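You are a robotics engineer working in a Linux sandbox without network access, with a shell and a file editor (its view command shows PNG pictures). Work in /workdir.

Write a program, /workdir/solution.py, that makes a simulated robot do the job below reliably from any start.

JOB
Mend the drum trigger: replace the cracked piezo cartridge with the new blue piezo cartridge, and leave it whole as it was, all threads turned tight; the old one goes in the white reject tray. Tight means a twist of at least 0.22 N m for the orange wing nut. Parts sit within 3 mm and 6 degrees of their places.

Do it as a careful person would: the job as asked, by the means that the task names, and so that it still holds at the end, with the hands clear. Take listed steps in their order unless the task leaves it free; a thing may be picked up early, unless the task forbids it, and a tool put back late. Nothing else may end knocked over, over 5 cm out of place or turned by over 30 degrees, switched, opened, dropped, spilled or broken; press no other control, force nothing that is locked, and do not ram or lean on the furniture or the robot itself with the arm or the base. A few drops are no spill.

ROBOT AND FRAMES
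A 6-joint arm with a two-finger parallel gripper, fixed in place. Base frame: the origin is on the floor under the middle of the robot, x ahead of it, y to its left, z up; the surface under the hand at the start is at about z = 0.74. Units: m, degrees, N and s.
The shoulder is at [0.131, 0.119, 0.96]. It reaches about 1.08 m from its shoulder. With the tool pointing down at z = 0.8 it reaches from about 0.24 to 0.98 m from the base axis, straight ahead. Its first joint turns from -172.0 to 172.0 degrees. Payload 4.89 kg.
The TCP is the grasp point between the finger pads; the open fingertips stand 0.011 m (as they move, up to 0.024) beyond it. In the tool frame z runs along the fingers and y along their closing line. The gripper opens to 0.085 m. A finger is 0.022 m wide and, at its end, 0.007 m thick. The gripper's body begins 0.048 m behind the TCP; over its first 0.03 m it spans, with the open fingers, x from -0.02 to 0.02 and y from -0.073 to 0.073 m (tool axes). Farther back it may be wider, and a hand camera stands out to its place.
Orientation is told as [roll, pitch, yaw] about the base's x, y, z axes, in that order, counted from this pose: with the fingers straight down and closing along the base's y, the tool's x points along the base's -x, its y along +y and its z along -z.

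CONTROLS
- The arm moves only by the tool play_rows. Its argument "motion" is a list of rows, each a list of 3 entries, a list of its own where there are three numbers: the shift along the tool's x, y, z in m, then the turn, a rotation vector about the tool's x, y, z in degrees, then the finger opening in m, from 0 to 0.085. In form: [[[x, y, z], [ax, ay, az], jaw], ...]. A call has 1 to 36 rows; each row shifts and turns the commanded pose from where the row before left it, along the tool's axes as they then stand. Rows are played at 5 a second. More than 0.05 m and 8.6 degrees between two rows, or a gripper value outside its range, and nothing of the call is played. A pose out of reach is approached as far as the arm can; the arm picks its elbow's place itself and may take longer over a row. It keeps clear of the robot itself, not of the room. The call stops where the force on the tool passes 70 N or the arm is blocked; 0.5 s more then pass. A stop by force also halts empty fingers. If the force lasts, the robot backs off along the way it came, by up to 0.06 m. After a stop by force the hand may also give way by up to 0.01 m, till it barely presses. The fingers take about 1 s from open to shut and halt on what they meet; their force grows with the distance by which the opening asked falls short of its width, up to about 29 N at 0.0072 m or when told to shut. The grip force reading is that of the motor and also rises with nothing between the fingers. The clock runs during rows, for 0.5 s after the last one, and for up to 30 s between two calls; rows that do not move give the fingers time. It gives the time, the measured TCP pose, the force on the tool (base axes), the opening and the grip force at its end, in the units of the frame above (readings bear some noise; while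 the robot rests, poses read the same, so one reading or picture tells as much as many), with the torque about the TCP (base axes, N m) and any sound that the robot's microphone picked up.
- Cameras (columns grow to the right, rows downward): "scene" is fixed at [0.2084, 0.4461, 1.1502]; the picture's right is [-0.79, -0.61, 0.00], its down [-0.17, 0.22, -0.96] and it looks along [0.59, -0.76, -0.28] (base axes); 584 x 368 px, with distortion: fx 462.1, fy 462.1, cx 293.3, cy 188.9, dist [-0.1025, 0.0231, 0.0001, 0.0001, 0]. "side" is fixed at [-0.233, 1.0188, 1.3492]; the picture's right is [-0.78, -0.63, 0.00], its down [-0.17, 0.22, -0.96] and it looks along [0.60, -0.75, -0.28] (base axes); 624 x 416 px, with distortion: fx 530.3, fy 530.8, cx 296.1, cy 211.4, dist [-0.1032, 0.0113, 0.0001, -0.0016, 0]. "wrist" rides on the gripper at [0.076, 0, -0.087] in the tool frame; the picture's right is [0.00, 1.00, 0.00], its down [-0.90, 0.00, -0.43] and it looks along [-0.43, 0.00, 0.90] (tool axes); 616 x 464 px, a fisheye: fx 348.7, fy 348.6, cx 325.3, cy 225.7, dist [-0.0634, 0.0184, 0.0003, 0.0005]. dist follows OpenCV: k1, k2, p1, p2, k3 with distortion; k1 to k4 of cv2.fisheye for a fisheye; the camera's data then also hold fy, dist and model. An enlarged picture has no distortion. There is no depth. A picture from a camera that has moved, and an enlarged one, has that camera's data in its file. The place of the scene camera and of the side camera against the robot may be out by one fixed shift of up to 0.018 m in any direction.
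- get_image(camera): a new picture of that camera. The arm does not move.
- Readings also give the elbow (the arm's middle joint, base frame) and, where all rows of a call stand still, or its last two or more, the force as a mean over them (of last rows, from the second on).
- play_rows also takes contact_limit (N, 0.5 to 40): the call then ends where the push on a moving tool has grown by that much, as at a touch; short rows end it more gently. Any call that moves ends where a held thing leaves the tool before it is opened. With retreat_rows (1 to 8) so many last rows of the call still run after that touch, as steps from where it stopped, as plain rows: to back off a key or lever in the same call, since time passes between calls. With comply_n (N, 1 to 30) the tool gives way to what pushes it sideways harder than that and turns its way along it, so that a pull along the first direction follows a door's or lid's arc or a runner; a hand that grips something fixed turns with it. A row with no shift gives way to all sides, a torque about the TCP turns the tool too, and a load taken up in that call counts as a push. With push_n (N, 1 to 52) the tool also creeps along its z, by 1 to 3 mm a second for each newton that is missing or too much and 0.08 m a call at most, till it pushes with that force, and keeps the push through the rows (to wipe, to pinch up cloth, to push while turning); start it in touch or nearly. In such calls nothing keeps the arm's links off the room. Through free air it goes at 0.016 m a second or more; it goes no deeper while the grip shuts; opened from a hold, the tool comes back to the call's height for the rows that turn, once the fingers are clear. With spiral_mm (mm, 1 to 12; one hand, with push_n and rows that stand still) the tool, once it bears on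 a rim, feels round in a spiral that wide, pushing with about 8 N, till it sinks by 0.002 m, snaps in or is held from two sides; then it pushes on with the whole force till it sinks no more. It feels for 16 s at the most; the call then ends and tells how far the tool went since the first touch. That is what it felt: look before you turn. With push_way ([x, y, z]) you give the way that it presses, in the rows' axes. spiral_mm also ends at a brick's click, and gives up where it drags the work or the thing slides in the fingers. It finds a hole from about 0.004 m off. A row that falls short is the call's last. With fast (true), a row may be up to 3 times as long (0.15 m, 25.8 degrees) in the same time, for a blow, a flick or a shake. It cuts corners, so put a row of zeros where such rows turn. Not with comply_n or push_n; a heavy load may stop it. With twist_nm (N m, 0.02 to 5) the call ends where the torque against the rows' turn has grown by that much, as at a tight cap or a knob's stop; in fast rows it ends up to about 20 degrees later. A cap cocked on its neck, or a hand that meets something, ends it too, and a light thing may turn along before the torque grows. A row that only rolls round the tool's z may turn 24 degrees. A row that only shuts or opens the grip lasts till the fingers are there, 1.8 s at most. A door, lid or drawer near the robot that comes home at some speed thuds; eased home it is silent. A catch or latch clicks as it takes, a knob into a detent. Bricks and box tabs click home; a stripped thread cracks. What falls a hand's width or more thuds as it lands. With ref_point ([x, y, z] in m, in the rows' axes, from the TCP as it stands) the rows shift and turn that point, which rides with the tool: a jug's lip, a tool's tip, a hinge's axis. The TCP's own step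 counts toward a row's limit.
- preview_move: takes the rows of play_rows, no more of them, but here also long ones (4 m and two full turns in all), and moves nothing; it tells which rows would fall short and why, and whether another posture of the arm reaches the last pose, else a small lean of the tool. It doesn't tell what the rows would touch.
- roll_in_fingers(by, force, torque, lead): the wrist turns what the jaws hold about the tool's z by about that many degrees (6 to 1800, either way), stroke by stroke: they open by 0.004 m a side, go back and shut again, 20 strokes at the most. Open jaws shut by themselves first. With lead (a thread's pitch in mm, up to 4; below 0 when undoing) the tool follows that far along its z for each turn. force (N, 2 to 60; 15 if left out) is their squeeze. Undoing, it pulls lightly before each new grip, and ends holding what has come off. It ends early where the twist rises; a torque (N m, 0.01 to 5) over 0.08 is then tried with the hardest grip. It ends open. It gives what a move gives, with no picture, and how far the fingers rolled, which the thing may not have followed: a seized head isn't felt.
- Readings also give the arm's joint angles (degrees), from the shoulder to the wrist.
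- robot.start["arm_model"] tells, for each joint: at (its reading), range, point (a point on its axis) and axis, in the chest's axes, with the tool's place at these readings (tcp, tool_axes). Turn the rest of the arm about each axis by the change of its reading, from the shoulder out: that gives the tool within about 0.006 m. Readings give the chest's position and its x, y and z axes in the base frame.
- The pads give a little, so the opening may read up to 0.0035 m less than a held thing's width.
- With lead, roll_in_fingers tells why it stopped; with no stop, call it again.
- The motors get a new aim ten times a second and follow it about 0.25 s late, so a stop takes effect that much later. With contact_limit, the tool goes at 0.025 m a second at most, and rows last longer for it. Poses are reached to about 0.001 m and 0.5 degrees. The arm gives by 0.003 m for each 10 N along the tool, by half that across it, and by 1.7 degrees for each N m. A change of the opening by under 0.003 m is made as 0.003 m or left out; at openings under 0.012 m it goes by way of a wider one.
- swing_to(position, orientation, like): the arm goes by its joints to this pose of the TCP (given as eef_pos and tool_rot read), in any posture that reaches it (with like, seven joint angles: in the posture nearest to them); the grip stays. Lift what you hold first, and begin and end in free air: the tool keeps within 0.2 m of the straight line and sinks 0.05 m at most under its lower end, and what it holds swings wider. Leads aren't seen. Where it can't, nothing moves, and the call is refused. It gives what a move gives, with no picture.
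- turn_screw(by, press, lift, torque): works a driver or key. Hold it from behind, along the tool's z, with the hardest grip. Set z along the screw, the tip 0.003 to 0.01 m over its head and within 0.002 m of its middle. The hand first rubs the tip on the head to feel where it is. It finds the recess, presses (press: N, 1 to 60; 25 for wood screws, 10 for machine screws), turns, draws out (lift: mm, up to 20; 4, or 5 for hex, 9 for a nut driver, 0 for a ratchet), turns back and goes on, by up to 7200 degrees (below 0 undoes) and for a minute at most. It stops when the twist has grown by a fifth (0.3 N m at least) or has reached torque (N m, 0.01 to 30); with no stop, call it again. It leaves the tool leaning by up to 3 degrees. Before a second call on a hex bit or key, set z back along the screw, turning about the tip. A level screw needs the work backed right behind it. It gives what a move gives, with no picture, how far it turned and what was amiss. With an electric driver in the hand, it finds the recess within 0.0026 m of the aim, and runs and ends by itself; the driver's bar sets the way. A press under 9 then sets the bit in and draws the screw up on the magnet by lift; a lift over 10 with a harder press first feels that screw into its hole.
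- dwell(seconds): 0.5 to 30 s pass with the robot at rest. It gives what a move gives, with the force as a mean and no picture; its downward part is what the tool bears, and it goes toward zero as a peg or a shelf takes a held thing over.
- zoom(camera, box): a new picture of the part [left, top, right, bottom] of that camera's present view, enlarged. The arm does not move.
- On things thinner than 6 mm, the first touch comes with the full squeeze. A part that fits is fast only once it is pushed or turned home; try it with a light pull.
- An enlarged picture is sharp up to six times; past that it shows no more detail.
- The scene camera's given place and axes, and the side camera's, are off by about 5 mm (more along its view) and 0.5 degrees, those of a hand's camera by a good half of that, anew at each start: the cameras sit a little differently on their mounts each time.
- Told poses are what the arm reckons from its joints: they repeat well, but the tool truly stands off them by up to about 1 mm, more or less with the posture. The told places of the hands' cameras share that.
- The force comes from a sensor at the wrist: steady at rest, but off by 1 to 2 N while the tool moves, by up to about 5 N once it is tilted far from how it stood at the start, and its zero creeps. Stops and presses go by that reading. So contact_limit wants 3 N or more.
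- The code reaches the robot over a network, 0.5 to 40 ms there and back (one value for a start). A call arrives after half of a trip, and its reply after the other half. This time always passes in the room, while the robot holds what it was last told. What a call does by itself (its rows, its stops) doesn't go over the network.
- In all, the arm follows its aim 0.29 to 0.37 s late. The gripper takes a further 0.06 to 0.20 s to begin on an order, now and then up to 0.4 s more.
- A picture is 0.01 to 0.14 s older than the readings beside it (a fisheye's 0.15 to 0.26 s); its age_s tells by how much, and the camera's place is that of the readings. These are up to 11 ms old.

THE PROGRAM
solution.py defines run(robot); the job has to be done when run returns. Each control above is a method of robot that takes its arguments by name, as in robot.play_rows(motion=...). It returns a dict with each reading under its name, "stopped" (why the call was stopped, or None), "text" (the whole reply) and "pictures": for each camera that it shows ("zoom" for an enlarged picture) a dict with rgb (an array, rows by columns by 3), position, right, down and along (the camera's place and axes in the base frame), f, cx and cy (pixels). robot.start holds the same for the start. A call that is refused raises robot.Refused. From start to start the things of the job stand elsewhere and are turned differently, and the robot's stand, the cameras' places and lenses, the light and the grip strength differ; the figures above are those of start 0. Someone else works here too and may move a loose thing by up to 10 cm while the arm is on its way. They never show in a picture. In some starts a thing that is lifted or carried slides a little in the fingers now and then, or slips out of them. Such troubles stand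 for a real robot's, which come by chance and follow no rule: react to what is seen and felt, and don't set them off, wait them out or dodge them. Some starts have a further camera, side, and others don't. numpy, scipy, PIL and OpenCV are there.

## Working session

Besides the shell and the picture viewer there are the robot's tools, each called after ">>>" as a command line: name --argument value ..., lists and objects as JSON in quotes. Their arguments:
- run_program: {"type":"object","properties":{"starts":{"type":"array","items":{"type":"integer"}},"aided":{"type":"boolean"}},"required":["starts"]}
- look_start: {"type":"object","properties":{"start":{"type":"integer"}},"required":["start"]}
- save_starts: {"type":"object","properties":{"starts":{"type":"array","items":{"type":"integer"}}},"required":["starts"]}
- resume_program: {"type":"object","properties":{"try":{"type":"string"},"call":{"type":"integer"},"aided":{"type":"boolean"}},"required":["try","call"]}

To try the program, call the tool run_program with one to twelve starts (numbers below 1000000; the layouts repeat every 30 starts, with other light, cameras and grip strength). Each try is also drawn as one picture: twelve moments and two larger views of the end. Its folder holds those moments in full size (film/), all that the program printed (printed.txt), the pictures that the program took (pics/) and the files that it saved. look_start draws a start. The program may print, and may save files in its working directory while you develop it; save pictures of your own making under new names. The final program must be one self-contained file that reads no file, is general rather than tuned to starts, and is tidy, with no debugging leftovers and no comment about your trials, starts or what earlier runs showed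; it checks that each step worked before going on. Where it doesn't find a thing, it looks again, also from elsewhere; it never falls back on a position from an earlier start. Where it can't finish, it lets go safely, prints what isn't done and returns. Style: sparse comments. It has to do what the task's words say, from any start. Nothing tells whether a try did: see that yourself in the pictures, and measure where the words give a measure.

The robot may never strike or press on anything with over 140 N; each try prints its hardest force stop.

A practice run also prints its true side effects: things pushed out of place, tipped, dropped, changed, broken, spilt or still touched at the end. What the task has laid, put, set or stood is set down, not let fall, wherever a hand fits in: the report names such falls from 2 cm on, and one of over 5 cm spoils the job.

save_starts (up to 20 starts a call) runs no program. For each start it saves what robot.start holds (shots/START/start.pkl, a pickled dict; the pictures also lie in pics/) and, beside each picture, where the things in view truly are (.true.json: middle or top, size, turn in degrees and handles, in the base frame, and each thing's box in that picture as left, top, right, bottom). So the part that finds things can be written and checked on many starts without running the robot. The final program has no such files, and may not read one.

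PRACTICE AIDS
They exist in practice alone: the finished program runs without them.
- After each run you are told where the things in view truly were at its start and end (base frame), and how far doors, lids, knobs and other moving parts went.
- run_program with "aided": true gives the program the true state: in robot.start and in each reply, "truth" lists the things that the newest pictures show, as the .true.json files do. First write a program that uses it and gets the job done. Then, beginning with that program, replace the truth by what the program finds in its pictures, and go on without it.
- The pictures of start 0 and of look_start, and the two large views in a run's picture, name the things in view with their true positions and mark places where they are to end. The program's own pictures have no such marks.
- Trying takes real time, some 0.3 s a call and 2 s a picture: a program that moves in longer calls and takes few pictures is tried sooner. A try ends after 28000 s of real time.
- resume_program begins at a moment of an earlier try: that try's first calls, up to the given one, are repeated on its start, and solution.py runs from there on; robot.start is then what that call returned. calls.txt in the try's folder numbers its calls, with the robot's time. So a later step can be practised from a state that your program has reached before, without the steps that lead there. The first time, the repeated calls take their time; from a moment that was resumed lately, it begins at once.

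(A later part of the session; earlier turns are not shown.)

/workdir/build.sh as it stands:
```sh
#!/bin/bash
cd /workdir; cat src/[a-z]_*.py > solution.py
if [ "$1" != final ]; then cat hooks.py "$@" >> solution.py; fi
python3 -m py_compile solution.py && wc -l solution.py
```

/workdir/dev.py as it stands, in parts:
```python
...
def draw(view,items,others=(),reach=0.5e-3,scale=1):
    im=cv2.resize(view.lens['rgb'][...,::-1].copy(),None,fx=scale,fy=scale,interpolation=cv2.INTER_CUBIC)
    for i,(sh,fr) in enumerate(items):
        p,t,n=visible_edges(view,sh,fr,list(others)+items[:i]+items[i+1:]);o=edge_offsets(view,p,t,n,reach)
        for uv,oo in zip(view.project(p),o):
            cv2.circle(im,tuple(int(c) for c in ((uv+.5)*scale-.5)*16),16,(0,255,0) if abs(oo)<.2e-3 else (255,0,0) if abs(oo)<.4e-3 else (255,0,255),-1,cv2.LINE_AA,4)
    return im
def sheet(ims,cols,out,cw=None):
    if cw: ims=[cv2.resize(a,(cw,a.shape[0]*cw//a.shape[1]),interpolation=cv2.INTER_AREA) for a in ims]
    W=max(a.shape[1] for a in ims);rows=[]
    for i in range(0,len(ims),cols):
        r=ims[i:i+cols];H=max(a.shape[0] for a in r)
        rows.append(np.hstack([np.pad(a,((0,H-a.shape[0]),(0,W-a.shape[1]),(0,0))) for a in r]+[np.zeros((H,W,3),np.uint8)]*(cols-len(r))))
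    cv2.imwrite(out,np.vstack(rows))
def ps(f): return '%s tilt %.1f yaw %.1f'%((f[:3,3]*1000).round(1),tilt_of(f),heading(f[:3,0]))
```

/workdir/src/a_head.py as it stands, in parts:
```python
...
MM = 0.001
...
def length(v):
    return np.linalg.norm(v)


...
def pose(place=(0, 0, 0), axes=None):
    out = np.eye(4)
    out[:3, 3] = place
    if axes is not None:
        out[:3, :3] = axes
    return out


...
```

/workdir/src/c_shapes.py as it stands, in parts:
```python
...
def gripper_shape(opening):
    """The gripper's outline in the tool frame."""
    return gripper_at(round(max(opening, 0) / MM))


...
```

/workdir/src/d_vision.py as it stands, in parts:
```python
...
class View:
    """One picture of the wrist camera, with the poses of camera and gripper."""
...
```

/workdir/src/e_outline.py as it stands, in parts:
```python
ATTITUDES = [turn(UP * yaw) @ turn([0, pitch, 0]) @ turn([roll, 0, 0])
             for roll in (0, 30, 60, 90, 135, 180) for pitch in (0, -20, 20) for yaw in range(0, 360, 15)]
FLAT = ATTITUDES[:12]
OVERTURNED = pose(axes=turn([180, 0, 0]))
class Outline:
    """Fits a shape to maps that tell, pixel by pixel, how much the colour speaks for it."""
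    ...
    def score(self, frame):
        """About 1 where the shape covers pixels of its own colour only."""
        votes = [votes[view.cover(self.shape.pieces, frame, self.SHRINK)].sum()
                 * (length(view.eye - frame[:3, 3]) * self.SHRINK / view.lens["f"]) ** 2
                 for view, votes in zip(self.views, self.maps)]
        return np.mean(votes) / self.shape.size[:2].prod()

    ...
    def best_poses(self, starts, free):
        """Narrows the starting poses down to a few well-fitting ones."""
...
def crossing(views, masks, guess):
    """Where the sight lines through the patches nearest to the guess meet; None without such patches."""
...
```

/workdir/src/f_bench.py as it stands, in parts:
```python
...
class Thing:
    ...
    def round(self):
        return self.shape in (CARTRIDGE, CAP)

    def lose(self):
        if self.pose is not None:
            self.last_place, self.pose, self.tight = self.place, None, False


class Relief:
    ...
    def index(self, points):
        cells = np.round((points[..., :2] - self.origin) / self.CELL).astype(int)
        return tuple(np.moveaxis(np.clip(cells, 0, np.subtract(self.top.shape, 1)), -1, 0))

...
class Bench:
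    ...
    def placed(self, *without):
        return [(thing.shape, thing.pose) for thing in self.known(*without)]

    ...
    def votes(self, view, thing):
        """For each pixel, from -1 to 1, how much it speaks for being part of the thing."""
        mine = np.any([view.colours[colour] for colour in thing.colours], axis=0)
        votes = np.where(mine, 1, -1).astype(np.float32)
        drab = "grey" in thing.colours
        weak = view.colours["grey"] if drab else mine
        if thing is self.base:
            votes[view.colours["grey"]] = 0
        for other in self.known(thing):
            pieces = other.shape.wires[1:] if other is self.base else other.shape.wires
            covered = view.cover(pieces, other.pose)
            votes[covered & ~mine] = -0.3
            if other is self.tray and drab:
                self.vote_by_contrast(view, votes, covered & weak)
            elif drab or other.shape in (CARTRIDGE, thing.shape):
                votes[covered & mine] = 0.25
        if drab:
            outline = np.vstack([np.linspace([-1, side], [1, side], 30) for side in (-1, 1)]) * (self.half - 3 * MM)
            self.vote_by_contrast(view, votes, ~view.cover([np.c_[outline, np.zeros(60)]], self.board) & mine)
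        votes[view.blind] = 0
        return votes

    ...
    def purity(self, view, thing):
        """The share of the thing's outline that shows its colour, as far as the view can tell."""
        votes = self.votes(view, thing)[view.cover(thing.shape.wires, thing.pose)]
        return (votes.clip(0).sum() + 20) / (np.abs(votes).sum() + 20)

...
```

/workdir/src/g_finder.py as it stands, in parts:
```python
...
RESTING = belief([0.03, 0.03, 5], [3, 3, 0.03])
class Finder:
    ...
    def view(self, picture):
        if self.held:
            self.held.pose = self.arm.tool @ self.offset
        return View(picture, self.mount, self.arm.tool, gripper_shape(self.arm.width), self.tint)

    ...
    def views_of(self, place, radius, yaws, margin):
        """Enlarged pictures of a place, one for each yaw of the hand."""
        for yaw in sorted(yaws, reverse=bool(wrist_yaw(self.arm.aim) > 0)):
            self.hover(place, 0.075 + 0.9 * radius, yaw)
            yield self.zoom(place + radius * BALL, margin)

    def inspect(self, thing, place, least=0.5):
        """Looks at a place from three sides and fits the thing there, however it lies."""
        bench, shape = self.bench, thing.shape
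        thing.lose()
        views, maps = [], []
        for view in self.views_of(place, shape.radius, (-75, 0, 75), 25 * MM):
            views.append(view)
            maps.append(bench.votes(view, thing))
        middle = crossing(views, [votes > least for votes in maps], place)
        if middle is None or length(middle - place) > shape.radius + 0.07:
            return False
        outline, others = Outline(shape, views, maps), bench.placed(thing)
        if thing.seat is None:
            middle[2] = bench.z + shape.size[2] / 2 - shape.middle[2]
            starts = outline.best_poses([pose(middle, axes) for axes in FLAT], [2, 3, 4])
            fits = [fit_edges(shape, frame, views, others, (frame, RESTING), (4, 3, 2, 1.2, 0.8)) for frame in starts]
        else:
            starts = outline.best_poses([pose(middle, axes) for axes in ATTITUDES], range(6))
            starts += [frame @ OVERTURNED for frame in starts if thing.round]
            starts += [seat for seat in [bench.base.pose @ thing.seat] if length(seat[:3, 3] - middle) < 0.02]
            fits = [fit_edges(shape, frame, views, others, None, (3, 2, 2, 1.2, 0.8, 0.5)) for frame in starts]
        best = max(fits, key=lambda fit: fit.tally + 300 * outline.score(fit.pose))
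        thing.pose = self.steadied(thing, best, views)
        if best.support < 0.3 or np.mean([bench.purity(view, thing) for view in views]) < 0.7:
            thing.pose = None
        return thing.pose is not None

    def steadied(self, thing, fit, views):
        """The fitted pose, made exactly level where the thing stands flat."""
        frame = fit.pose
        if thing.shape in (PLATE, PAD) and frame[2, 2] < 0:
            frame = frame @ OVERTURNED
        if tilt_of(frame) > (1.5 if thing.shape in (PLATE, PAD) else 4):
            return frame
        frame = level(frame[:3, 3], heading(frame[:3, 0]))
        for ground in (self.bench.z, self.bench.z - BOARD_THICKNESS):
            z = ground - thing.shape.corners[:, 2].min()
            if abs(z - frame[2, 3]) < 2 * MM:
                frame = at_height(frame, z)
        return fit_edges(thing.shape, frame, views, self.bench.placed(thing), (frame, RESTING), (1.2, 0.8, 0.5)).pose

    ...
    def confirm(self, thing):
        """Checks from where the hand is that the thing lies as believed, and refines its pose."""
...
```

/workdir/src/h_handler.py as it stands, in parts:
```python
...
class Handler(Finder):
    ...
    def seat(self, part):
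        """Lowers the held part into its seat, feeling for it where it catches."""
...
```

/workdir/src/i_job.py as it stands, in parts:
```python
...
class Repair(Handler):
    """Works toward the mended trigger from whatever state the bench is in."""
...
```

```bash
cd /workdir; python3 - <<'E'
s=open('src/g_finder.py').read()
i=s.index('    def inspect(');j=s.index('    def steadied')
s=s[:i]+'''    def inspect(self, thing, place, least=0.5):
        """Looks at a place from three sides; returns whether the thing was found there."""
        thing.lose()
        return self.recognise(thing, list(self.views_of(place, thing.shape.radius, (-75, 0, 75), 25 * MM)), place, least)

    def recognise(self, thing, views, place, least):
        """Fits the thing to the views, however it lies."""
        bench, shape = self.bench, thing.shape
        maps = [bench.votes(view, thing) for view in views]
        middle = crossing(views, [votes > least for votes in maps], place)
        if middle is None or length(middle - place) > shape.radius + 0.07:
            return False
        outline, others = Outline(shape, views, maps), bench.placed(thing)
        if thing.seat is None:
            middle[2] = bench.z - shape.corners[:, 2].min()
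            starts = outline.best_poses([pose(middle, axes) for axes in FLAT], [2, 3, 4])
            fits = [fit_edges(shape, frame, views, others, (frame, RESTING), (4, 3, 2, 1.2, 0.8)) for frame in starts]
        else:
            starts = outline.best_poses([pose(middle, axes) for axes in ATTITUDES], range(6))
            starts += [frame @ OVERTURNED for frame in starts if thing.round]
            starts += [seat for seat in [bench.base.pose @ thing.seat] if length(seat[:3, 3] - middle) < 0.02]
            fits = [fit_edges(shape, frame, views, others, None, (3, 2, 2, 1.2, 0.8, 0.5)) for frame in starts]
        best = max(fits, key=lambda fit: fit.tally + 300 * outline.score(fit.pose))
        thing.pose = self.steadied(thing, best, views)
        enough = outline.score(best.pose) > 0.25 if thing is bench.base else best.support > 0.3
        if not enough or np.mean([bench.purity(view, thing) for view in views]) < 0.7:
            thing.pose = None
        return thing.pose is not None

'''+s[j:]
open('src/g_finder.py','w').write(s)
E
cat >> dev.py <<'E'
class FakeArm: pass
def load(path):
    d=pickle.load(open(path,'rb'));f=Repair.__new__(Repair);f.bench=b=Bench();b.board,b.half=d['board'],d['half'];f.mount,f.tint=d['mount'],d['tint'];f.held=None
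    for t,p in zip(b.things,d['before']): t.pose=p
    views=[View({**p,'rgb':cv2.imdecode(p['rgb'],1)},f.mount,t,gripper_shape(w),f.tint) for p,t,w in d['views']]
    thing=b.things[d['args'][0]] if d['args'] else None
    return f,thing,views,d
def votepic(f,view,thing):
    v=f.bench.votes(view,thing);im=view.lens['rgb'][...,::-1].astype(np.float32)*.6
    im[...,1]+=100*v.clip(0);im[...,2]+=60*(-v).clip(0);return im.clip(0,255).astype(np.uint8)
def replay(path,show=True):
    f,thing,views,d=load(path);t=time.time();ims=[]
    if d['name']=='inspect':
        thing.pose=None;r=f.recognise(thing,views,d['args'][1],(d['args'][2:] or [.5])[0])
    elif d['name']=='confirm':
        f.zoom=lambda *a:views[0];r=f.confirm(thing)
    else: r=None;thing=thing or f.bench.base
    p=thing.pose if thing.pose is not None else LAST[-1].pose if LAST else None
    sup=max(LAST,key=lambda q:q.tally) if LAST else None
    print(path,d['name'],thing.name,r,'was',d['result'],ps(p) if p is not None else None,'sup %.2f tally %d'%sup[1:] if sup else '',PUR,'%.1fs'%(time.time()-t));del LAST[:],PUR[:]
    if show:
        for v in views: ims.append(draw(v,[(thing.shape,p)] if p is not None else [],f.bench.placed(thing)))
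        for v in views: ims.append(votepic(f,v,thing))
    return ims
LAST=[];PUR=[];_fe=fit_edges;_pu=Bench.purity
def fit_edges(*a,**k):
    r=_fe(*a,**k);LAST.append(r);return r
def _p(s,v,t):
    r=_pu(s,v,t);PUR.append(round(float(r),2));return r
Bench.purity=_p
E
cat > rp.py <<'E'
import sys
exec(open('/workdir/dev.py').read())
# rp.py run n n n ... : replays saved looks and draws them
ims=[]
for a in sys.argv[1:]:
    if not a.isdigit(): run_dir=a;continue
    ims+=replay(f'runs/{run_dir}/v{int(a):03d}.pkl')
sheet(ims,6 if len(ims)>4 else len(ims),'v/m.png',320 if len(ims)>4 else 460)
E
python3 rp.py 012_start0 1 3
```

```text
runs/012_start0/v001.pkl inspect trigger base True was False [765.5 -88.1 748.7] tilt 0.0 yaw 90.1 sup 0.14 tally -715 [0.79, 0.84, 0.79] 0.6s
runs/012_start0/v003.pkl inspect trigger base True was False [764.8 -89.7 748.7] tilt 0.0 yaw 90.3 sup 0.14 tally -817 [0.83, 0.81, 0.83] 0.6s
```

View /workdir/v/m.png

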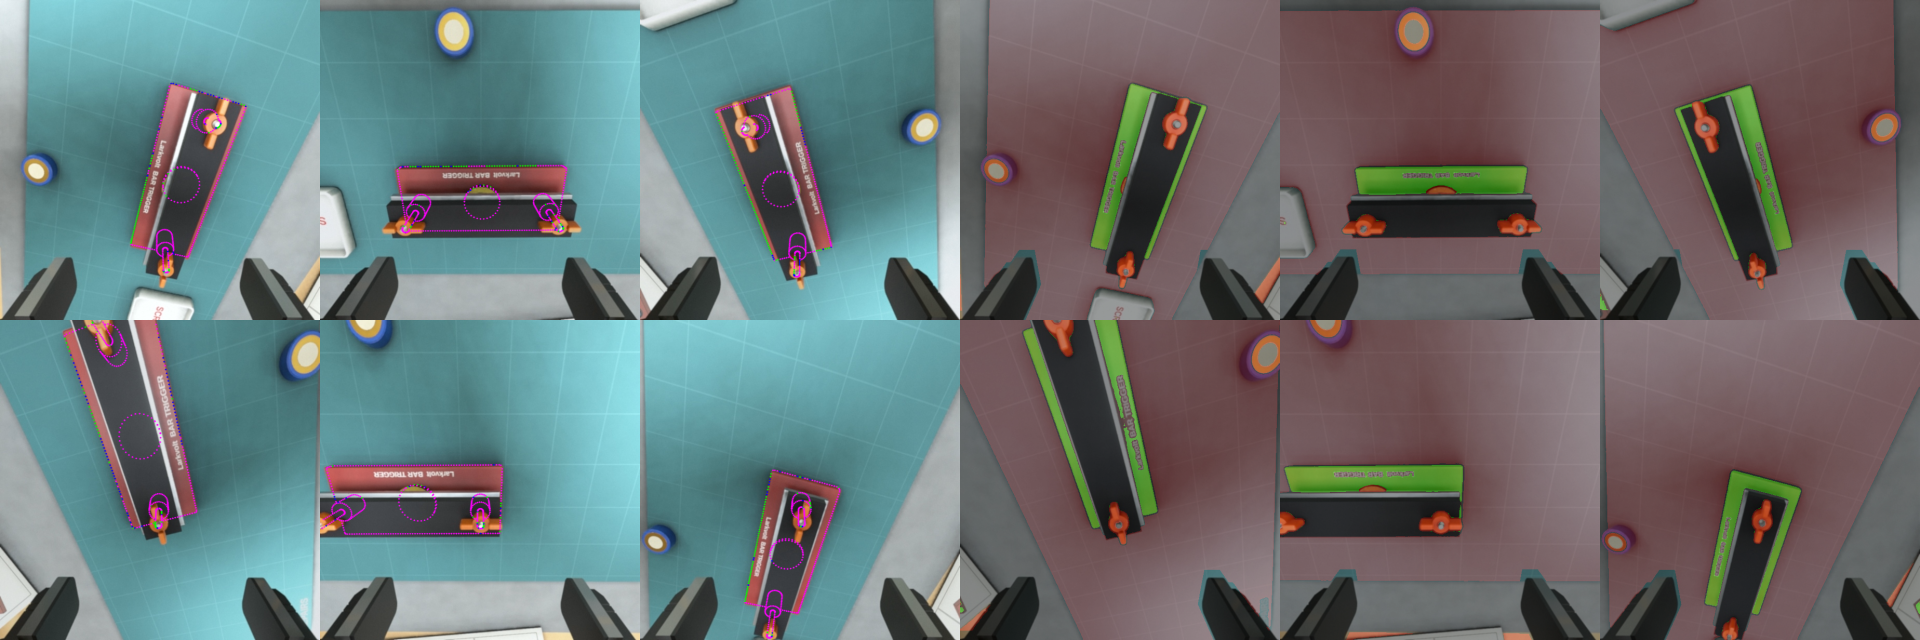

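```bash
cd /workdir; sed -i 's/votes\[view.colours\["grey"\]\] = 0/votes[~mine \& ~view.colours["teal"]] = 0/' src/f_bench.py; ./build.sh
```

```text
1589 solution.py
```

>>> run_program --starts '[0]'

```text
start 0: the program ran to its end; ended at 984 s after 629 calls; force stops 0; side effects: none; picture: runs/013_start0/film.png
truly, at the start (base frame, m): blue piezo cartridge middle [0.605, -0.114, 0.757], turned 25.0 degrees; yellow cushion cap middle [0.765, -0.09, 0.784], turned -90.0 degrees; strike plate middle [0.765, -0.09, 0.798], turned -90.0 degrees; black rubber pad middle [0.765, -0.09, 0.809], turned -90.0 degrees; orange wing nut middle [0.765, -0.018, 0.825], turned -90.0 degrees; orange wing nut middle [0.766, -0.162, 0.825], turned -90.0 degrees; cracked piezo cartridge middle [0.765, -0.09, 0.771], turned -90.0 degrees; scrap top [0.795, -0.315, 0.753], turned -90.0 degrees; trigger base middle [0.765, -0.09, 0.791], turned -90.0 degrees; repair board middle [0.735, -0.09, 0.744], turned -90.0 degrees; white reject tray middle [0.795, -0.315, 0.76], turned -90.0 degrees
truly, at the end (base frame, m): blue piezo cartridge middle [0.605, -0.114, 0.757], turned 25.0 degrees; yellow cushion cap middle [0.765, -0.09, 0.784], turned -90.0 degrees; strike plate middle [0.694, 0.128, 0.753], turned -90.0 degrees; black rubber pad middle [0.675, -0.091, 0.756], turned -90.0 degrees; orange wing nut middle [0.764, 0.059, 0.758], turned -92.0 degrees; orange wing nut middle [0.704, -0.232, 0.758], turned -90.0 degrees; cracked piezo cartridge middle [0.765, -0.09, 0.771], turned -90.0 degrees; scrap top [0.795, -0.315, 0.753], turned -90.0 degrees; trigger base middle [0.765, -0.09, 0.791], turned -90.0 degrees; repair board middle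 [0.735, -0.09, 0.744], turned -90.0 degrees; white reject tray middle [0.795, -0.315, 0.76], turned -90.0 degrees; trigger leaflet middle [1.099, -0.116, 0.873], turned -83.0 degrees; blue cloth middle [0.821, -0.121, 0.523], its own corners [[0.752, 0.061, 0.516], [0.914, 0.003, 0.516], [0.849, -0.289, 0.516], [0.711, -0.237, 0.518]], 49% lying open; nine-volt battery middle [0.748, 0.18, 0.548], turned -93.0 degrees
truly, parts that move: brown carton back bottom flap turns from 90 (shut) to 0 (open) degrees: 0 at the start, 0 to 0 on the way, 0 at the end
Setback in remove cushion cap - the cushion cap is not where it was
Setback in remove cracked cartridge - the cushion cap is not where it was
Setback in remove cracked cartridge - the cushion cap is not where it was
Setback in remove cracked cartridge - the cushion cap is not where it was
Setback in remove cracked cartridge - the cushion cap is not where it was
Setback in remove cracked cartridge - the cushion cap is not where it was
Setback in remove cracked cartridge - the cushion cap is not where it was
Setback in remove cracked cartridge - the cushion cap is not where it was
Setback in remove cracked cartridge - the cushion cap is not where it was
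Setback in remove cracked cartridge - the cushion cap is not where it was
Not done: the new cartridge is not in its seat; the cushion cap is not in its seat; the strike plate is not in its seat; the rubber pad is not in its seat; the first wing nut is not in its seat; the second wing nut is not in its seat; the cracked cartridge is not in the tray
```

```bash
cd /workdir; cut -c1-190 runs/013_start0/log.txt | head -70
```

```text
    2|   4  > find_board =  [733.0 -90.0 749.0] t0.0 y0.0 [0.151 0.352] [0.94 1.   1.01]
   11|  10     stop {'contact_limit': 3.5} stopped in row 14: the force on the tool at [673.5  81.2 772.6] 0.1 goal [673.5  81.5 742.9] F [0.1, 0.0, 1.1] Tz 0.0 w 0.0
   13|  11  > feel_board =  [733.0 -90.0 748.7] t0.0 y0.0 [0.151 0.352] [0.94 1.   1.01]
   13|  11  search base
   27|  23   > inspect base [740 -90 757] 0.50 = True #1 sup 0.12 1.0 1.0 1.0 [765.5 -89.0 748.7] t0.0 y90.2
   27|  23  > search base = True
   40|  33  > calibrate =  #2 [765.0 -89.8 748.7] t0.0 y90.3 [-0.02 -0.13 -0.12  0.04 -0.96  4.1 ]
   45|  37  > find_board =  [734.5 -91.5 748.7] t0.0 y90.0 [0.348 0.15 ] [0.94 1.   1.01]
   45|  37  take_stock
   49|  39   > confirm base = False #3 sup 0.80 0.6 [765.1 -89.8 748.7] t0.0 y90.3
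   49|  39   search base
   62|  49    > inspect base [740 -90 757] 0.50 = True #4 sup 0.27 1.0 1.0 1.0 [765.1 -89.9 748.7] t0.0 y90.2
   62|  49   > search base = True
   62|  50   > confirm pad = True #5 sup 0.77 0.78 [765.0 -89.7 808.7] t0.0 y90.5
   66|  53   search tray 
   76|  60    > inspect tray [ 798 -321  757] 0.50 = True #6 sup 0.73 0.98 0.98 0.98 [795.0 -314.6 759.7] t0.0 y89.5
   76|  60   > search tray  = True
   76|  60   search new 
   94|  72    > inspect new [ 611 -108  757] 0.50 = True #7 sup 0.99 0.99 0.99 0.98 [605.0 -113.7 757.2] t0.0 y35.4
   94|  72   > search new  = True
   94|  72  remove second
   94|  72   close_on second grasp(yaw90 lean0 w16.0 o36 sq1)
   98|  75    > confirm second = True #8 sup 0.99 0.96 [765.7 -161.3 824.7] t0.0 y90.3
  103|  78    > confirm second = True #9 sup 1.00 0.95 [765.6 -161.1 824.7] t0.0 y90.3
  110|  82   turn_off second
  227| 180    > confirm second = True #10 sup 0.90 0.97 [765.0 -161.9 831.7] t0.0 y90.4
  228| 181   set_down [704.3 -231.5 774.0] t179.9 y-89.8
  235| 186      stop {'contact_limit': 4} stopped in row 6: the force on the tool  at [ 703.4 -231.8  774.5] 90.0 goal [ 704.3 -231.5  769. ] F [-0.2, 0.1, 0.8] Tz -0.02 w 0.016
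  239| 189    > confirm second = True #11 sup 0.98 0.98 [703.4 -231.6 757.7] t0.4 y89.9
  239| 189  take_stock
  243| 192   > confirm base = False #12 sup 1.00 0.6 [764.8 -89.8 748.7] t0.0 y90.2
  243| 192   search base
  257| 203    > inspect base [739 -91 757] 0.50 = True #13 sup 0.29 1.0 1.0 1.0 [765.0 -90.0 748.7] t0.0 y90.1
  257| 203   > search base = True
  257| 204   > confirm pad = True #14 sup 0.83 0.88 [764.8 -89.7 808.7] t0.0 y90.4
  261| 207   search new 
  271| 215    > inspect new [ 605 -114  757] 0.20 = True #15 sup 1.00 0.99 0.99 0.97 [605.1 -113.7 757.2] t0.0 y23.5
  271| 215   > search new  = True
  271| 215  remove first
  271| 215   close_on first grasp(yaw90 lean0 w16.0 o36 sq1)
  276| 218    > confirm first = True #16 sup 1.00 0.96 [764.5 -17.7 824.7] t0.0 y90.2
  280| 221    > confirm first = True #17 sup 1.00 0.95 [764.6 -17.5 824.7] t0.0 y90.2
  286| 224   turn_off first
  403| 323    > confirm first = True #18 sup 0.89 0.95 [764.4 -17.9 831.7] t0.0 y88.7
  405| 324   set_down [764.0 58.9 774.4] t179.7 y-89.9
  411| 329      stop {'contact_limit': 4} stopped in row 6: the force on the tool  at [763.6  59.1 775.5] 90.4 goal [764.   58.9 769.4] F [0.0, 0.0, 0.8] Tz 0.01 w 0.016
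  415| 332    > confirm first = True #19 sup 0.93 0.97 [764.2 59.5 757.7] t0.0 y87.9
  415| 332  take_stock
  420| 335   > confirm base = False #20 sup 0.88 0.6 [764.7 -90.0 748.7] t0.0 y90.3
  420| 335   search base
  434| 345    > inspect base [739 -90 757] 0.50 = True #21 sup 0.32 1.0 1.0 1.0 [764.7 -89.8 748.7] t0.0 y90.2
  434| 345   > search base = True
  434| 346   > confirm pad = True #22 sup 0.84 0.92 [764.6 -89.5 808.7] t0.0 y90.5
  438| 349   search new 
  448| 357    > inspect new [ 605 -114  757] 0.20 = True #23 sup 1.00 0.99 0.99 0.97 [605.1 -113.7 757.2] t0.0 y12.9
  448| 357   > search new  = True
  448| 357  remove pad
  448| 357   close_on pad grasp(yaw90 lean0 w36.0 o56 sq1)
  452| 360    > confirm pad = True #24 sup 0.97 0.97 [764.9 -89.9 808.7] t0.0 y90.2
  457| 363    > confirm pad = True #25 sup 0.89 0.98 [765.1 -89.4 808.7] t0.0 y90.2
  461| 366    > confirm pad = True #26 sup 0.78 0.98 [764.2 -89.8 808.7] t0.0 y90.0
  461| 366   > take pad =  offset [0.5 0.5 16.8] t179.7 y180.0
  461| 366   set_down [674.9 -90.9 772.7] t179.7 y-89.8
  469| 374      stop {'contact_limit': 4} stopped in row 6: the force on the tool  at [674.2 -90.5 772.7] 90.0 goal [674.9 -90.9 767.7] F [-0.2, -0.2, 0.1] Tz 0.02 w 0.0348
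  473| 378    > confirm pad = True #27 sup 0.90 0.96 [674.9 -91.4 755.9] t0.3 y90.0
  473| 378  take_stock
  477| 380   > confirm base = True #28 sup 0.88 0.6 [764.7 -89.8 748.7] t0.0 y90.3
  477| 381   > confirm plate = True #29 sup 0.98 1.0 [765.0 -89.7 797.7] t0.0 y90.1
  480| 383   search new 
  490| 391    > inspect new [ 605 -114  757] 0.20 = True #30 sup 0.99 0.97 0.99 0.98 [605.1 -113.7 757.2] t0.0 y35.3
```

```bash
cd /workdir; cut -c1-190 runs/013_start0/log.txt | sed -n 71,100p; sed -n 70,82p runs/013_start0/calls.txt
```

```text
  490| 391   > search new  = True
  490| 391  remove plate
  490| 391   close_on plate grasp(yaw90 lean0 w44.0 o64 sq1)
  499| 396    > confirm plate = True #31 sup 0.97 1.0 [764.9 -89.5 797.7] t0.0 y90.1
  503| 399    > confirm plate = True #32 sup 0.99 1.0 [765.1 -89.2 797.7] t0.0 y90.1
  509| 404    > confirm plate = True #33 sup 0.95 1.0 [765.7 -89.7 797.7] t0.0 y90.2
  509| 404   > take plate =  offset [0.9 -0.6 19.4] t179.9 y179.9
  509| 404   set_down [693.9 129.4 772.3] t180.0 y-89.7
  519| 412      stop {'contact_limit': 4} stopped in row 6: the force on the tool  at [693.8 129.  772.2] 90.1 goal [693.9 129.4 767.3] F [0.3, -0.3, 0.3] Tz 0.02 w 0.044
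  523| 415    > confirm plate = True #34 sup 0.95 0.99 [694.2 128.0 752.9] t0.0 y90.2
  523| 415  take_stock
  528| 418   > confirm base = True #35 sup 0.73 0.95 [764.9 -89.9 748.7] t0.0 y90.2
  528| 419   > confirm cap = True #36 sup 1.00 0.9 [764.8 -89.8 783.7] t0.0 y89.2
  531| 421   search new 
  542| 430    > inspect new [ 605 -114  757] 0.20 = True #37 sup 0.98 0.97 0.99 0.99 [605.1 -113.6 757.2] t0.0 y1.1
  542| 430   > search new  = True
  542| 430  remove cap
  542| 430   close_on cap grasp(yaw90 lean0 w44.0 o64 sq1)
  549| 434    > confirm cap = True #38 sup 1.00 0.62 [764.8 -89.5 783.7] t0.0 y87.7
  554| 436    > confirm cap = False #39 sup 1.00 0.17 [764.9 -89.4 783.7] t0.0 y87.0
  554| 436   !! close_on Setback('the cushion cap is not where it was')
  554| 436  !! remove Setback('the cushion cap is not where it was')
  554| 436  free_hand
  557| 438  take_stock
  560| 440   > confirm base = True #40 sup 0.72 0.97 [764.9 -89.7 748.7] t0.0 y90.3
  560| 441   > confirm cracked = False #41 sup 0.10 [764.9 -89.7 771.2] t0.0 y90.3
  568| 448   > inspect cracked [765 -90 771] 0.20 = True #42 sup 0.33 0.96 0.71 0.88 [760.3 -86.2 780.8] t170.7 y-93.6
  572| 450   search new 
  583| 458    > inspect new [ 605 -114  757] 0.20 = True #43 sup 0.99 0.97 0.99 0.99 [605.2 -113.6 757.2] t0.0 y35.7
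  583| 458   > search new  = True
70 103.0 s play_rows
71 103.0 s zoom
72 104.4 s play_rows
73 105.7 s play_rows
74 107.0 s play_rows
75 108.2 s play_rows
76 109.7 s play_rows
77 111.2 s play_rows
78 112.0 s play_rows
79 114.3 s play_rows
80 116.0 s play_rows
81 118.2 s play_rows
82 119.7 s play_rows
```

```bash
cd /workdir && wc -l src/*.py hooks.py dev.py rp.py && cat src/a_head.py src/b_arm.py src/c_shapes.py
```

```text
  126 src/a_head.py
  100 src/b_arm.py
  128 src/c_shapes.py
  191 src/d_vision.py
   65 src/e_outline.py
  285 src/f_bench.py
  230 src/g_finder.py
  193 src/h_handler.py
  195 src/i_job.py
   76 hooks.py
   48 dev.py
    8 rp.py
 1645 total
"""Replaces the cracked piezo cartridge of a drum trigger, guided by the wrist camera and by touch."""
from collections import Counter, namedtuple
from functools import cached_property, lru_cache

import cv2
import numpy as np
from scipy.optimize import minimize
from scipy.spatial import ConvexHull
from scipy.spatial.transform import Rotation

MM = 0.001
UP = np.array([0.0, 0.0, 1.0])
TOOL_DOWN = np.diag([-1.0, 1.0, -1.0])
TABLE_GUESS = 0.74
WIDEST = 0.085
WRIST_RANGE = 160


class Setback(Exception):
    """A step went wrong and may be tried again."""


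class Slipped(Setback):
    """The held part has left the fingers."""


# ---------------------------------------------------------------- poses

def length(v):
    return np.linalg.norm(v)


def unit(v):
    v = np.asarray(v, float)
    return v / np.maximum(np.linalg.norm(v, axis=-1, keepdims=True), 1e-12)


def turn(vector):
    """Rotation matrix of a rotation vector in degrees."""
    return cv2.Rodrigues(np.radians(np.asarray(vector, float)))[0]


def turn_vector(matrix):
    return Rotation.from_matrix(matrix).as_rotvec(degrees=True)


def pose(place=(0, 0, 0), axes=None):
    out = np.eye(4)
    out[:3, 3] = place
    if axes is not None:
        out[:3, :3] = axes
    return out


def inverse(frame):
    return pose(-frame[:3, 3] @ frame[:3, :3], frame[:3, :3].T)


def apply(frame, points):
    return np.asarray(points) @ frame[:3, :3].T + frame[:3, 3]


def shifted(frame, by):
    return pose(frame[:3, 3] + by, frame[:3, :3])


def at_height(frame, z):
    return shifted(frame, UP * (z - frame[2, 3]))


def lean_onto(axis):
    """The shortest rotation vector that takes the vertical onto axis."""
    return unit(np.cross(UP, axis) + [0, 1e-9, 0]) * np.degrees(np.arccos(np.clip(axis[2], -1, 1)))


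def tilt_of(frame):
    return np.degrees(np.arccos(np.clip(frame[2, 2], -1, 1)))


def heading(vector):
    return np.degrees(np.arctan2(vector[1], vector[0]))


def wrap(angle, period=360.0):
    return (angle + period / 2) % period - period / 2


def level(place, yaw=0.0):
    return pose(place, turn(UP * yaw))


def tool_pose(place, yaw, lean=(0, 0, 0)):
    return pose(place, turn(lean) @ turn(UP * yaw) @ TOOL_DOWN)


def lean_of(tool):
    return lean_onto(-tool[:3, 2])


def backed(tool, distance):
    return shifted(tool, -distance * tool[:3, 2])


def middle_yaw(place):
    """The tool's yaw over this place when the last joint stands in the middle of its range."""
    return heading(place) - 12


def wrist_yaw(tool):
    """The tool's yaw, counted so that it never passes the last joint's stop."""
    upright, middle = turn(-lean_of(tool)) @ tool[:3, :3], middle_yaw(tool[:3, 3])
    return middle + wrap(heading(-upright[:, 0]) - middle)


def between(start, end, share):
    yaw = wrist_yaw(start) * (1 - share) + wrist_yaw(end) * share
    lean = lean_of(start) * (1 - share) + lean_of(end) * share
    return tool_pose(start[:3, 3] * (1 - share) + end[:3, 3] * share, yaw, lean)


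def finger_reach(opening):
    """How far the fingertips stand beyond the TCP."""
    return np.interp(opening, np.array([16, 30, 40, 50, 65, 85]) * MM,
                     np.array([23.9, 23.2, 21.9, 20.6, 17.4, 10.6]) * MM)


# ---------------------------------------------------------------- arm

def rows_through(start, waypoints):
    """Rows of play_rows for absolute waypoints, and the pose at which these rounded rows end."""
    rows = []
    for goal, jaw in waypoints:
        move = inverse(start) @ goal
        shift, spin = np.round(move[:3, 3], 4), np.round(turn_vector(move[:3, :3]), 1)
        rows.append([shift.tolist(), spin.tolist(), round(float(jaw), 4)])
        start = start @ pose(shift, turn(spin))
    return rows, start


def stations(start, end, step, degrees=7.5):
    angle = length(lean_of(end) - lean_of(start)) + abs(wrist_yaw(end) - wrist_yaw(start))
    count = int(np.ceil(max(1, length(end[:3, 3] - start[:3, 3]) / step, angle / degrees) - 1e-6))
    return [between(start, end, (i + 1) / count) for i in range(count)]


class Arm:
    """Moves the tool to absolute poses and keeps track of the commanded one."""

    def __init__(self, robot):
        self.robot = robot
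        self.state = robot.start
        self.aim = self.tool
        self.jaw = min(self.width, WIDEST)
        self.load_width = None

    @property
    def tool(self):
        axes = Rotation.from_euler("xyz", self.state["tool_rot"], degrees=True).as_matrix()
        return pose(self.state["eef_pos"], axes @ TOOL_DOWN)

    @property
    def width(self):
        return self.state["width"]

    def play(self, waypoints, **limits):
        """Plays the waypoints; returns why the arm stopped short of the last one, or None."""
        for first in range(0, len(waypoints), 36):
            rows, end = rows_through(self.aim, waypoints[first:first + 36])
            self.state = self.robot.play_rows(motion=rows, **limits)
            self.jaw = rows[-1][2]
            stop = self.state["stopped"] or ("out of reach" if "out of reach" in self.state["text"] else None)
            self.aim = self.tool if stop or "push_n" in limits else end
            if self.load_width and (self.width < self.load_width - 4 * MM or "left the tool" in str(stop)):
                raise Slipped("it slipped out of the fingers")
            if stop:
                return stop
        return None

    def move(self, *goals, step=0.03, rest=0, **limits):
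        poses = [self.aim]
        for goal in goals:
            poses += stations(poses[-1], goal, step)
        return self.play([(tool, self.jaw) for tool in poses[1:] + poses[-1:] * rest], **limits)

    def go(self, *goals, **options):
        """A move that has to arrive."""
        stop = self.move(*goals, **options)
        if stop:
            raise Setback("the hand did not arrive: " + stop)

    def roll(self, degrees, rise=0.0, pace=22.6, **limits):
        """Turns the tool about its own axis, counted like yaw."""
        count = max(1, int(np.ceil(abs(degrees) / pace)))
        steps = [pose(-UP * rise * share, turn(-UP * degrees * share)) for share in np.arange(1, count + 1) / count]
        return self.play([(self.aim @ step, self.jaw) for step in steps], **limits)

    def set_jaw(self, jaw):
        if abs(jaw - self.jaw) > 0.1 * MM:
            self.play([(self.aim, jaw)])

    def settle(self, goal, within=0.45 * MM, **limits):
        """Goes to goal and takes out most of the error that the joints leave."""
        self.go(goal, step=0.01, rest=2, **limits)
        for _ in range(3):
            miss = goal[:3, 3] - self.tool[:3, 3]
            if length(miss[:2]) < within:
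                break
            self.go(shifted(self.aim, 0.7 * miss * [1, 1, 0]), rest=2, **limits)

    def twist(self):
        """The torque about the vertical at rest, as a mean of several readings."""
        readings = []
        for _ in range(5):
            self.state = self.robot.dwell(seconds=0.5)
            readings.append(self.state["wrist_torque"][2])
        return np.mean(readings)

    def reaches(self, goal):
        if abs(wrist_yaw(goal) - middle_yaw(goal[:3, 3])) > WRIST_RANGE:
            return False
        if 0.45 < length(goal[:2, 3]) < 0.85 and goal[2, 3] < 1 and length(lean_of(goal)) < 5:
            return True
        rows, _ = rows_through(self.aim, [(tool, self.jaw) for tool in stations(self.aim, goal, 0.1, 30)])
        return "would fall short" not in self.robot.preview_move(motion=rows)


# ---------------------------------------------------------------- shapes, in mm about each thing's middle

def ring(radius, z, x=0.0, count=32):
    angle = np.arange(count) * 2 * np.pi / count
    return np.c_[x + radius * np.cos(angle), radius * np.sin(angle), np.full(count, float(z))]


def lathe(*profile, x=0.0):
    return np.vstack([ring(radius, z, x) for radius, z in profile])


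def box(low, high, bevel=0.0):
    corners = np.array([[x, y, z] for x in (-1, 1) for y in (-1, 1) for z in (-1, 1)])
    middle, half = np.add(low, high) / 2, np.subtract(high, low) / 2
    return np.vstack([middle + corners * (half - bevel * (1 - axis)) for axis in np.eye(3)])


class Shape:
    """Convex pieces and lines drawn on them, with sample points along all edges."""

    def __init__(self, pieces, lines=(), spacing=2.0, sharp=60):
        self.pieces, self.planes, samples = [], [], []
        for index, corners in enumerate(pieces):
            corners = np.unique(np.round(corners, 6), axis=0)
            hull = ConvexHull(corners)
            self.pieces.append(corners * MM)
            self.planes.append(np.unique(np.round(hull.equations, 5), axis=0) * [1, 1, 1, MM])
            for face, others in enumerate(hull.neighbors):
                for k, other in enumerate(others):
                    one, two = hull.equations[[face, other], :3]
                    if face < other and one @ two < 0.99999:
                        a, b = corners[np.delete(hull.simplices[face], k)]
                        samples += self.along(a, b, spacing, one, two, one @ two < np.cos(np.radians(sharp)), index)
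        for loop, normal in lines:
            for a, b in zip(loop, np.roll(loop, 1, axis=0)):
                samples += self.along(a, b, spacing, normal, normal, True, -1)
        columns = [np.array(column) for column in zip(*samples)]
        self.points, self.tangents, self.face_a, self.face_b, self.crease, self.owner = columns
        self.wires = [np.vstack([piece, self.points[self.owner == i]]) for i, piece in enumerate(self.pieces)]
        self.corners = np.vstack(self.pieces)
        self.size = np.ptp(self.corners, axis=0)
        self.middle = self.corners.min(axis=0) + self.size / 2
        self.radius = np.linalg.norm(self.corners - self.middle, axis=1).max()
        self.body = self.fill()

    @staticmethod
    def along(a, b, spacing, *tags):
        count = max(1, int(round(np.linalg.norm(b - a) / spacing)))
        return [((a + (b - a) * (i + 0.5) / count) * MM, unit(b - a), *tags) for i in range(count)]

    def contains(self, points, margin=0.0):
        inside = np.zeros(len(points), bool)
        for planes in self.planes:
            inside |= (points @ planes[:, :3].T + planes[:, 3]).max(axis=1) < margin
        return inside

    def fill(self, pitch=4 * MM):
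        """A cloud of points over the outside of the shape."""
        axes = [np.linspace(low, high, int((high - low) / pitch) + 2)
                for low, high in zip(self.corners.min(axis=0), self.corners.max(axis=0))]
        grid = np.stack(np.meshgrid(*axes), -1).reshape(-1, 3)
        cloud = np.vstack([self.corners, self.points, grid[self.contains(grid, 1e-5) & ~self.contains(grid, -pitch)]])
        return cloud[np.unique(np.round(cloud / (pitch / 2)), axis=0, return_index=True)[1]]

    def blocks(self, eye, points, owner=None):
        """Which points the shape hides from eye; all in the shape's own frame."""
        hidden = np.zeros(len(points), bool)
        rays = points - eye
        for index, planes in enumerate(self.planes):
            rate = rays @ planes[:, :3].T
            when = -(planes[:, :3] @ eye + planes[:, 3]) / np.where(np.abs(rate) < 1e-12, 1e-12, rate)
            enter = np.where(rate < 0, when, 0).max(axis=1)
            leave = np.where(rate < 0, 9, when).min(axis=1)
            hit = (enter < leave) & (enter < 1 - 0.4 * MM / np.linalg.norm(rays, axis=1))
            hidden |= hit if owner is None else hit & (owner != index)
        return hidden


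def bar(width, height):
    holes = [(ring(3.75, side * height / 2, x, 16), side * UP) for x in (-72, 72) for side in (-1, 1)]
    return Shape([box((-90, -width / 2, -height / 2), (90, width / 2, height / 2))], holes, spacing=3)


@lru_cache(maxsize=None)
def gripper_at(millimetres):
    gap, tip = millimetres / 2, finger_reach(millimetres * MM) / MM
    finger = [box((-11.2, gap - 0.2, tip - 38), (11.2, gap + 7.5, tip)),
              box((-8, gap + 6, tip - 45), (8, gap + 12, tip - 6)),
              box((-14, gap + 2, tip - 60), (14, gap + 35, tip - 41)),
              np.vstack([box((-20, gap + 1, tip - 60), (20, gap + 30, tip - 52)),
                         box((-20, 3, -90), (20, 55 + gap / 2, -70))])]
    pieces = [piece * [1, side, 1] for piece in finger for side in (-1, 1)]
    return Shape(pieces + [box((-21, -40, -90), (21, 40, -50))], spacing=4)


def gripper_shape(opening):
    """The gripper's outline in the tool frame."""
    return gripper_at(round(max(opening, 0) / MM))


def hand_points(opening):
    return np.vstack([gripper_shape(opening).body, WRIST.body])


def joint_points(tool):
    """Points round the arm's wrist joints, in the base frame."""
    outward = turn(UP * middle_yaw(tool[:3, 3]))[:, 0]
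    sideways, last = np.cross(UP, outward), backed(tool, 0.242)[:3, 3]
    inner = last - 0.1 * unit(np.cross(tool[:3, 2], sideways))
    return np.vstack([centre + 0.068 * BALL for centre in (last, inner, inner - 0.127 * sideways)])


BALL = np.vstack([ring(np.cos(angle), np.sin(angle), count=20) for angle in np.linspace(-1.5, 1.5, 11)])
WRIST = Shape([box((20, -25, -130), (98, 25, -72)), lathe((40, -80), (48, -130), (60, -260))], spacing=8)
BASE = Shape([box((-96, -40, 0), (96, 40, 14), 1.0), lathe((21.1, 14), (21.1, 18.2))]
             + [lathe((10, 14), (10, 45), x=x) for x in (-72, 72)]
             + [lathe((2.9, 45), (2.9, 83), (2, 84), x=x) for x in (-72, 72)], spacing=3)
TRAY = Shape([box((-53, -43, -11), (53, 43, -7))]
             + [box((-51, 42, -9), (51, 45, 11)) * [1, side, 1] for side in (-1, 1)]
             + [box((52, -41, -9), (55, 41, 11)) * [side, 1, 1] for side in (-1, 1)], spacing=4)
CARTRIDGE = Shape([lathe((16, -8.5), (17, -7.5), (17, 7.5), (16, 8.5))],
                  [(ring(13.5, 8.8), UP), (ring(8.5, 8.9), UP)])
CAP = Shape([lathe((22, -9), (22, 7.2), (20, 9.2))], [(ring(18, -9), -UP)])
NUT = Shape([lathe((8, -9), (8, 2.6))] + [box((6.7, -2.5, -6), (18, 2.5, 8.8), 0.9) * [side, 1, 1] for side in (-1, 1)],
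            [(ring(3.4, 2.6, count=16), UP), (ring(3.4, -9, count=16), -UP)], spacing=1.5)
PLATE, PAD = bar(44, 8), bar(36, 14)
```

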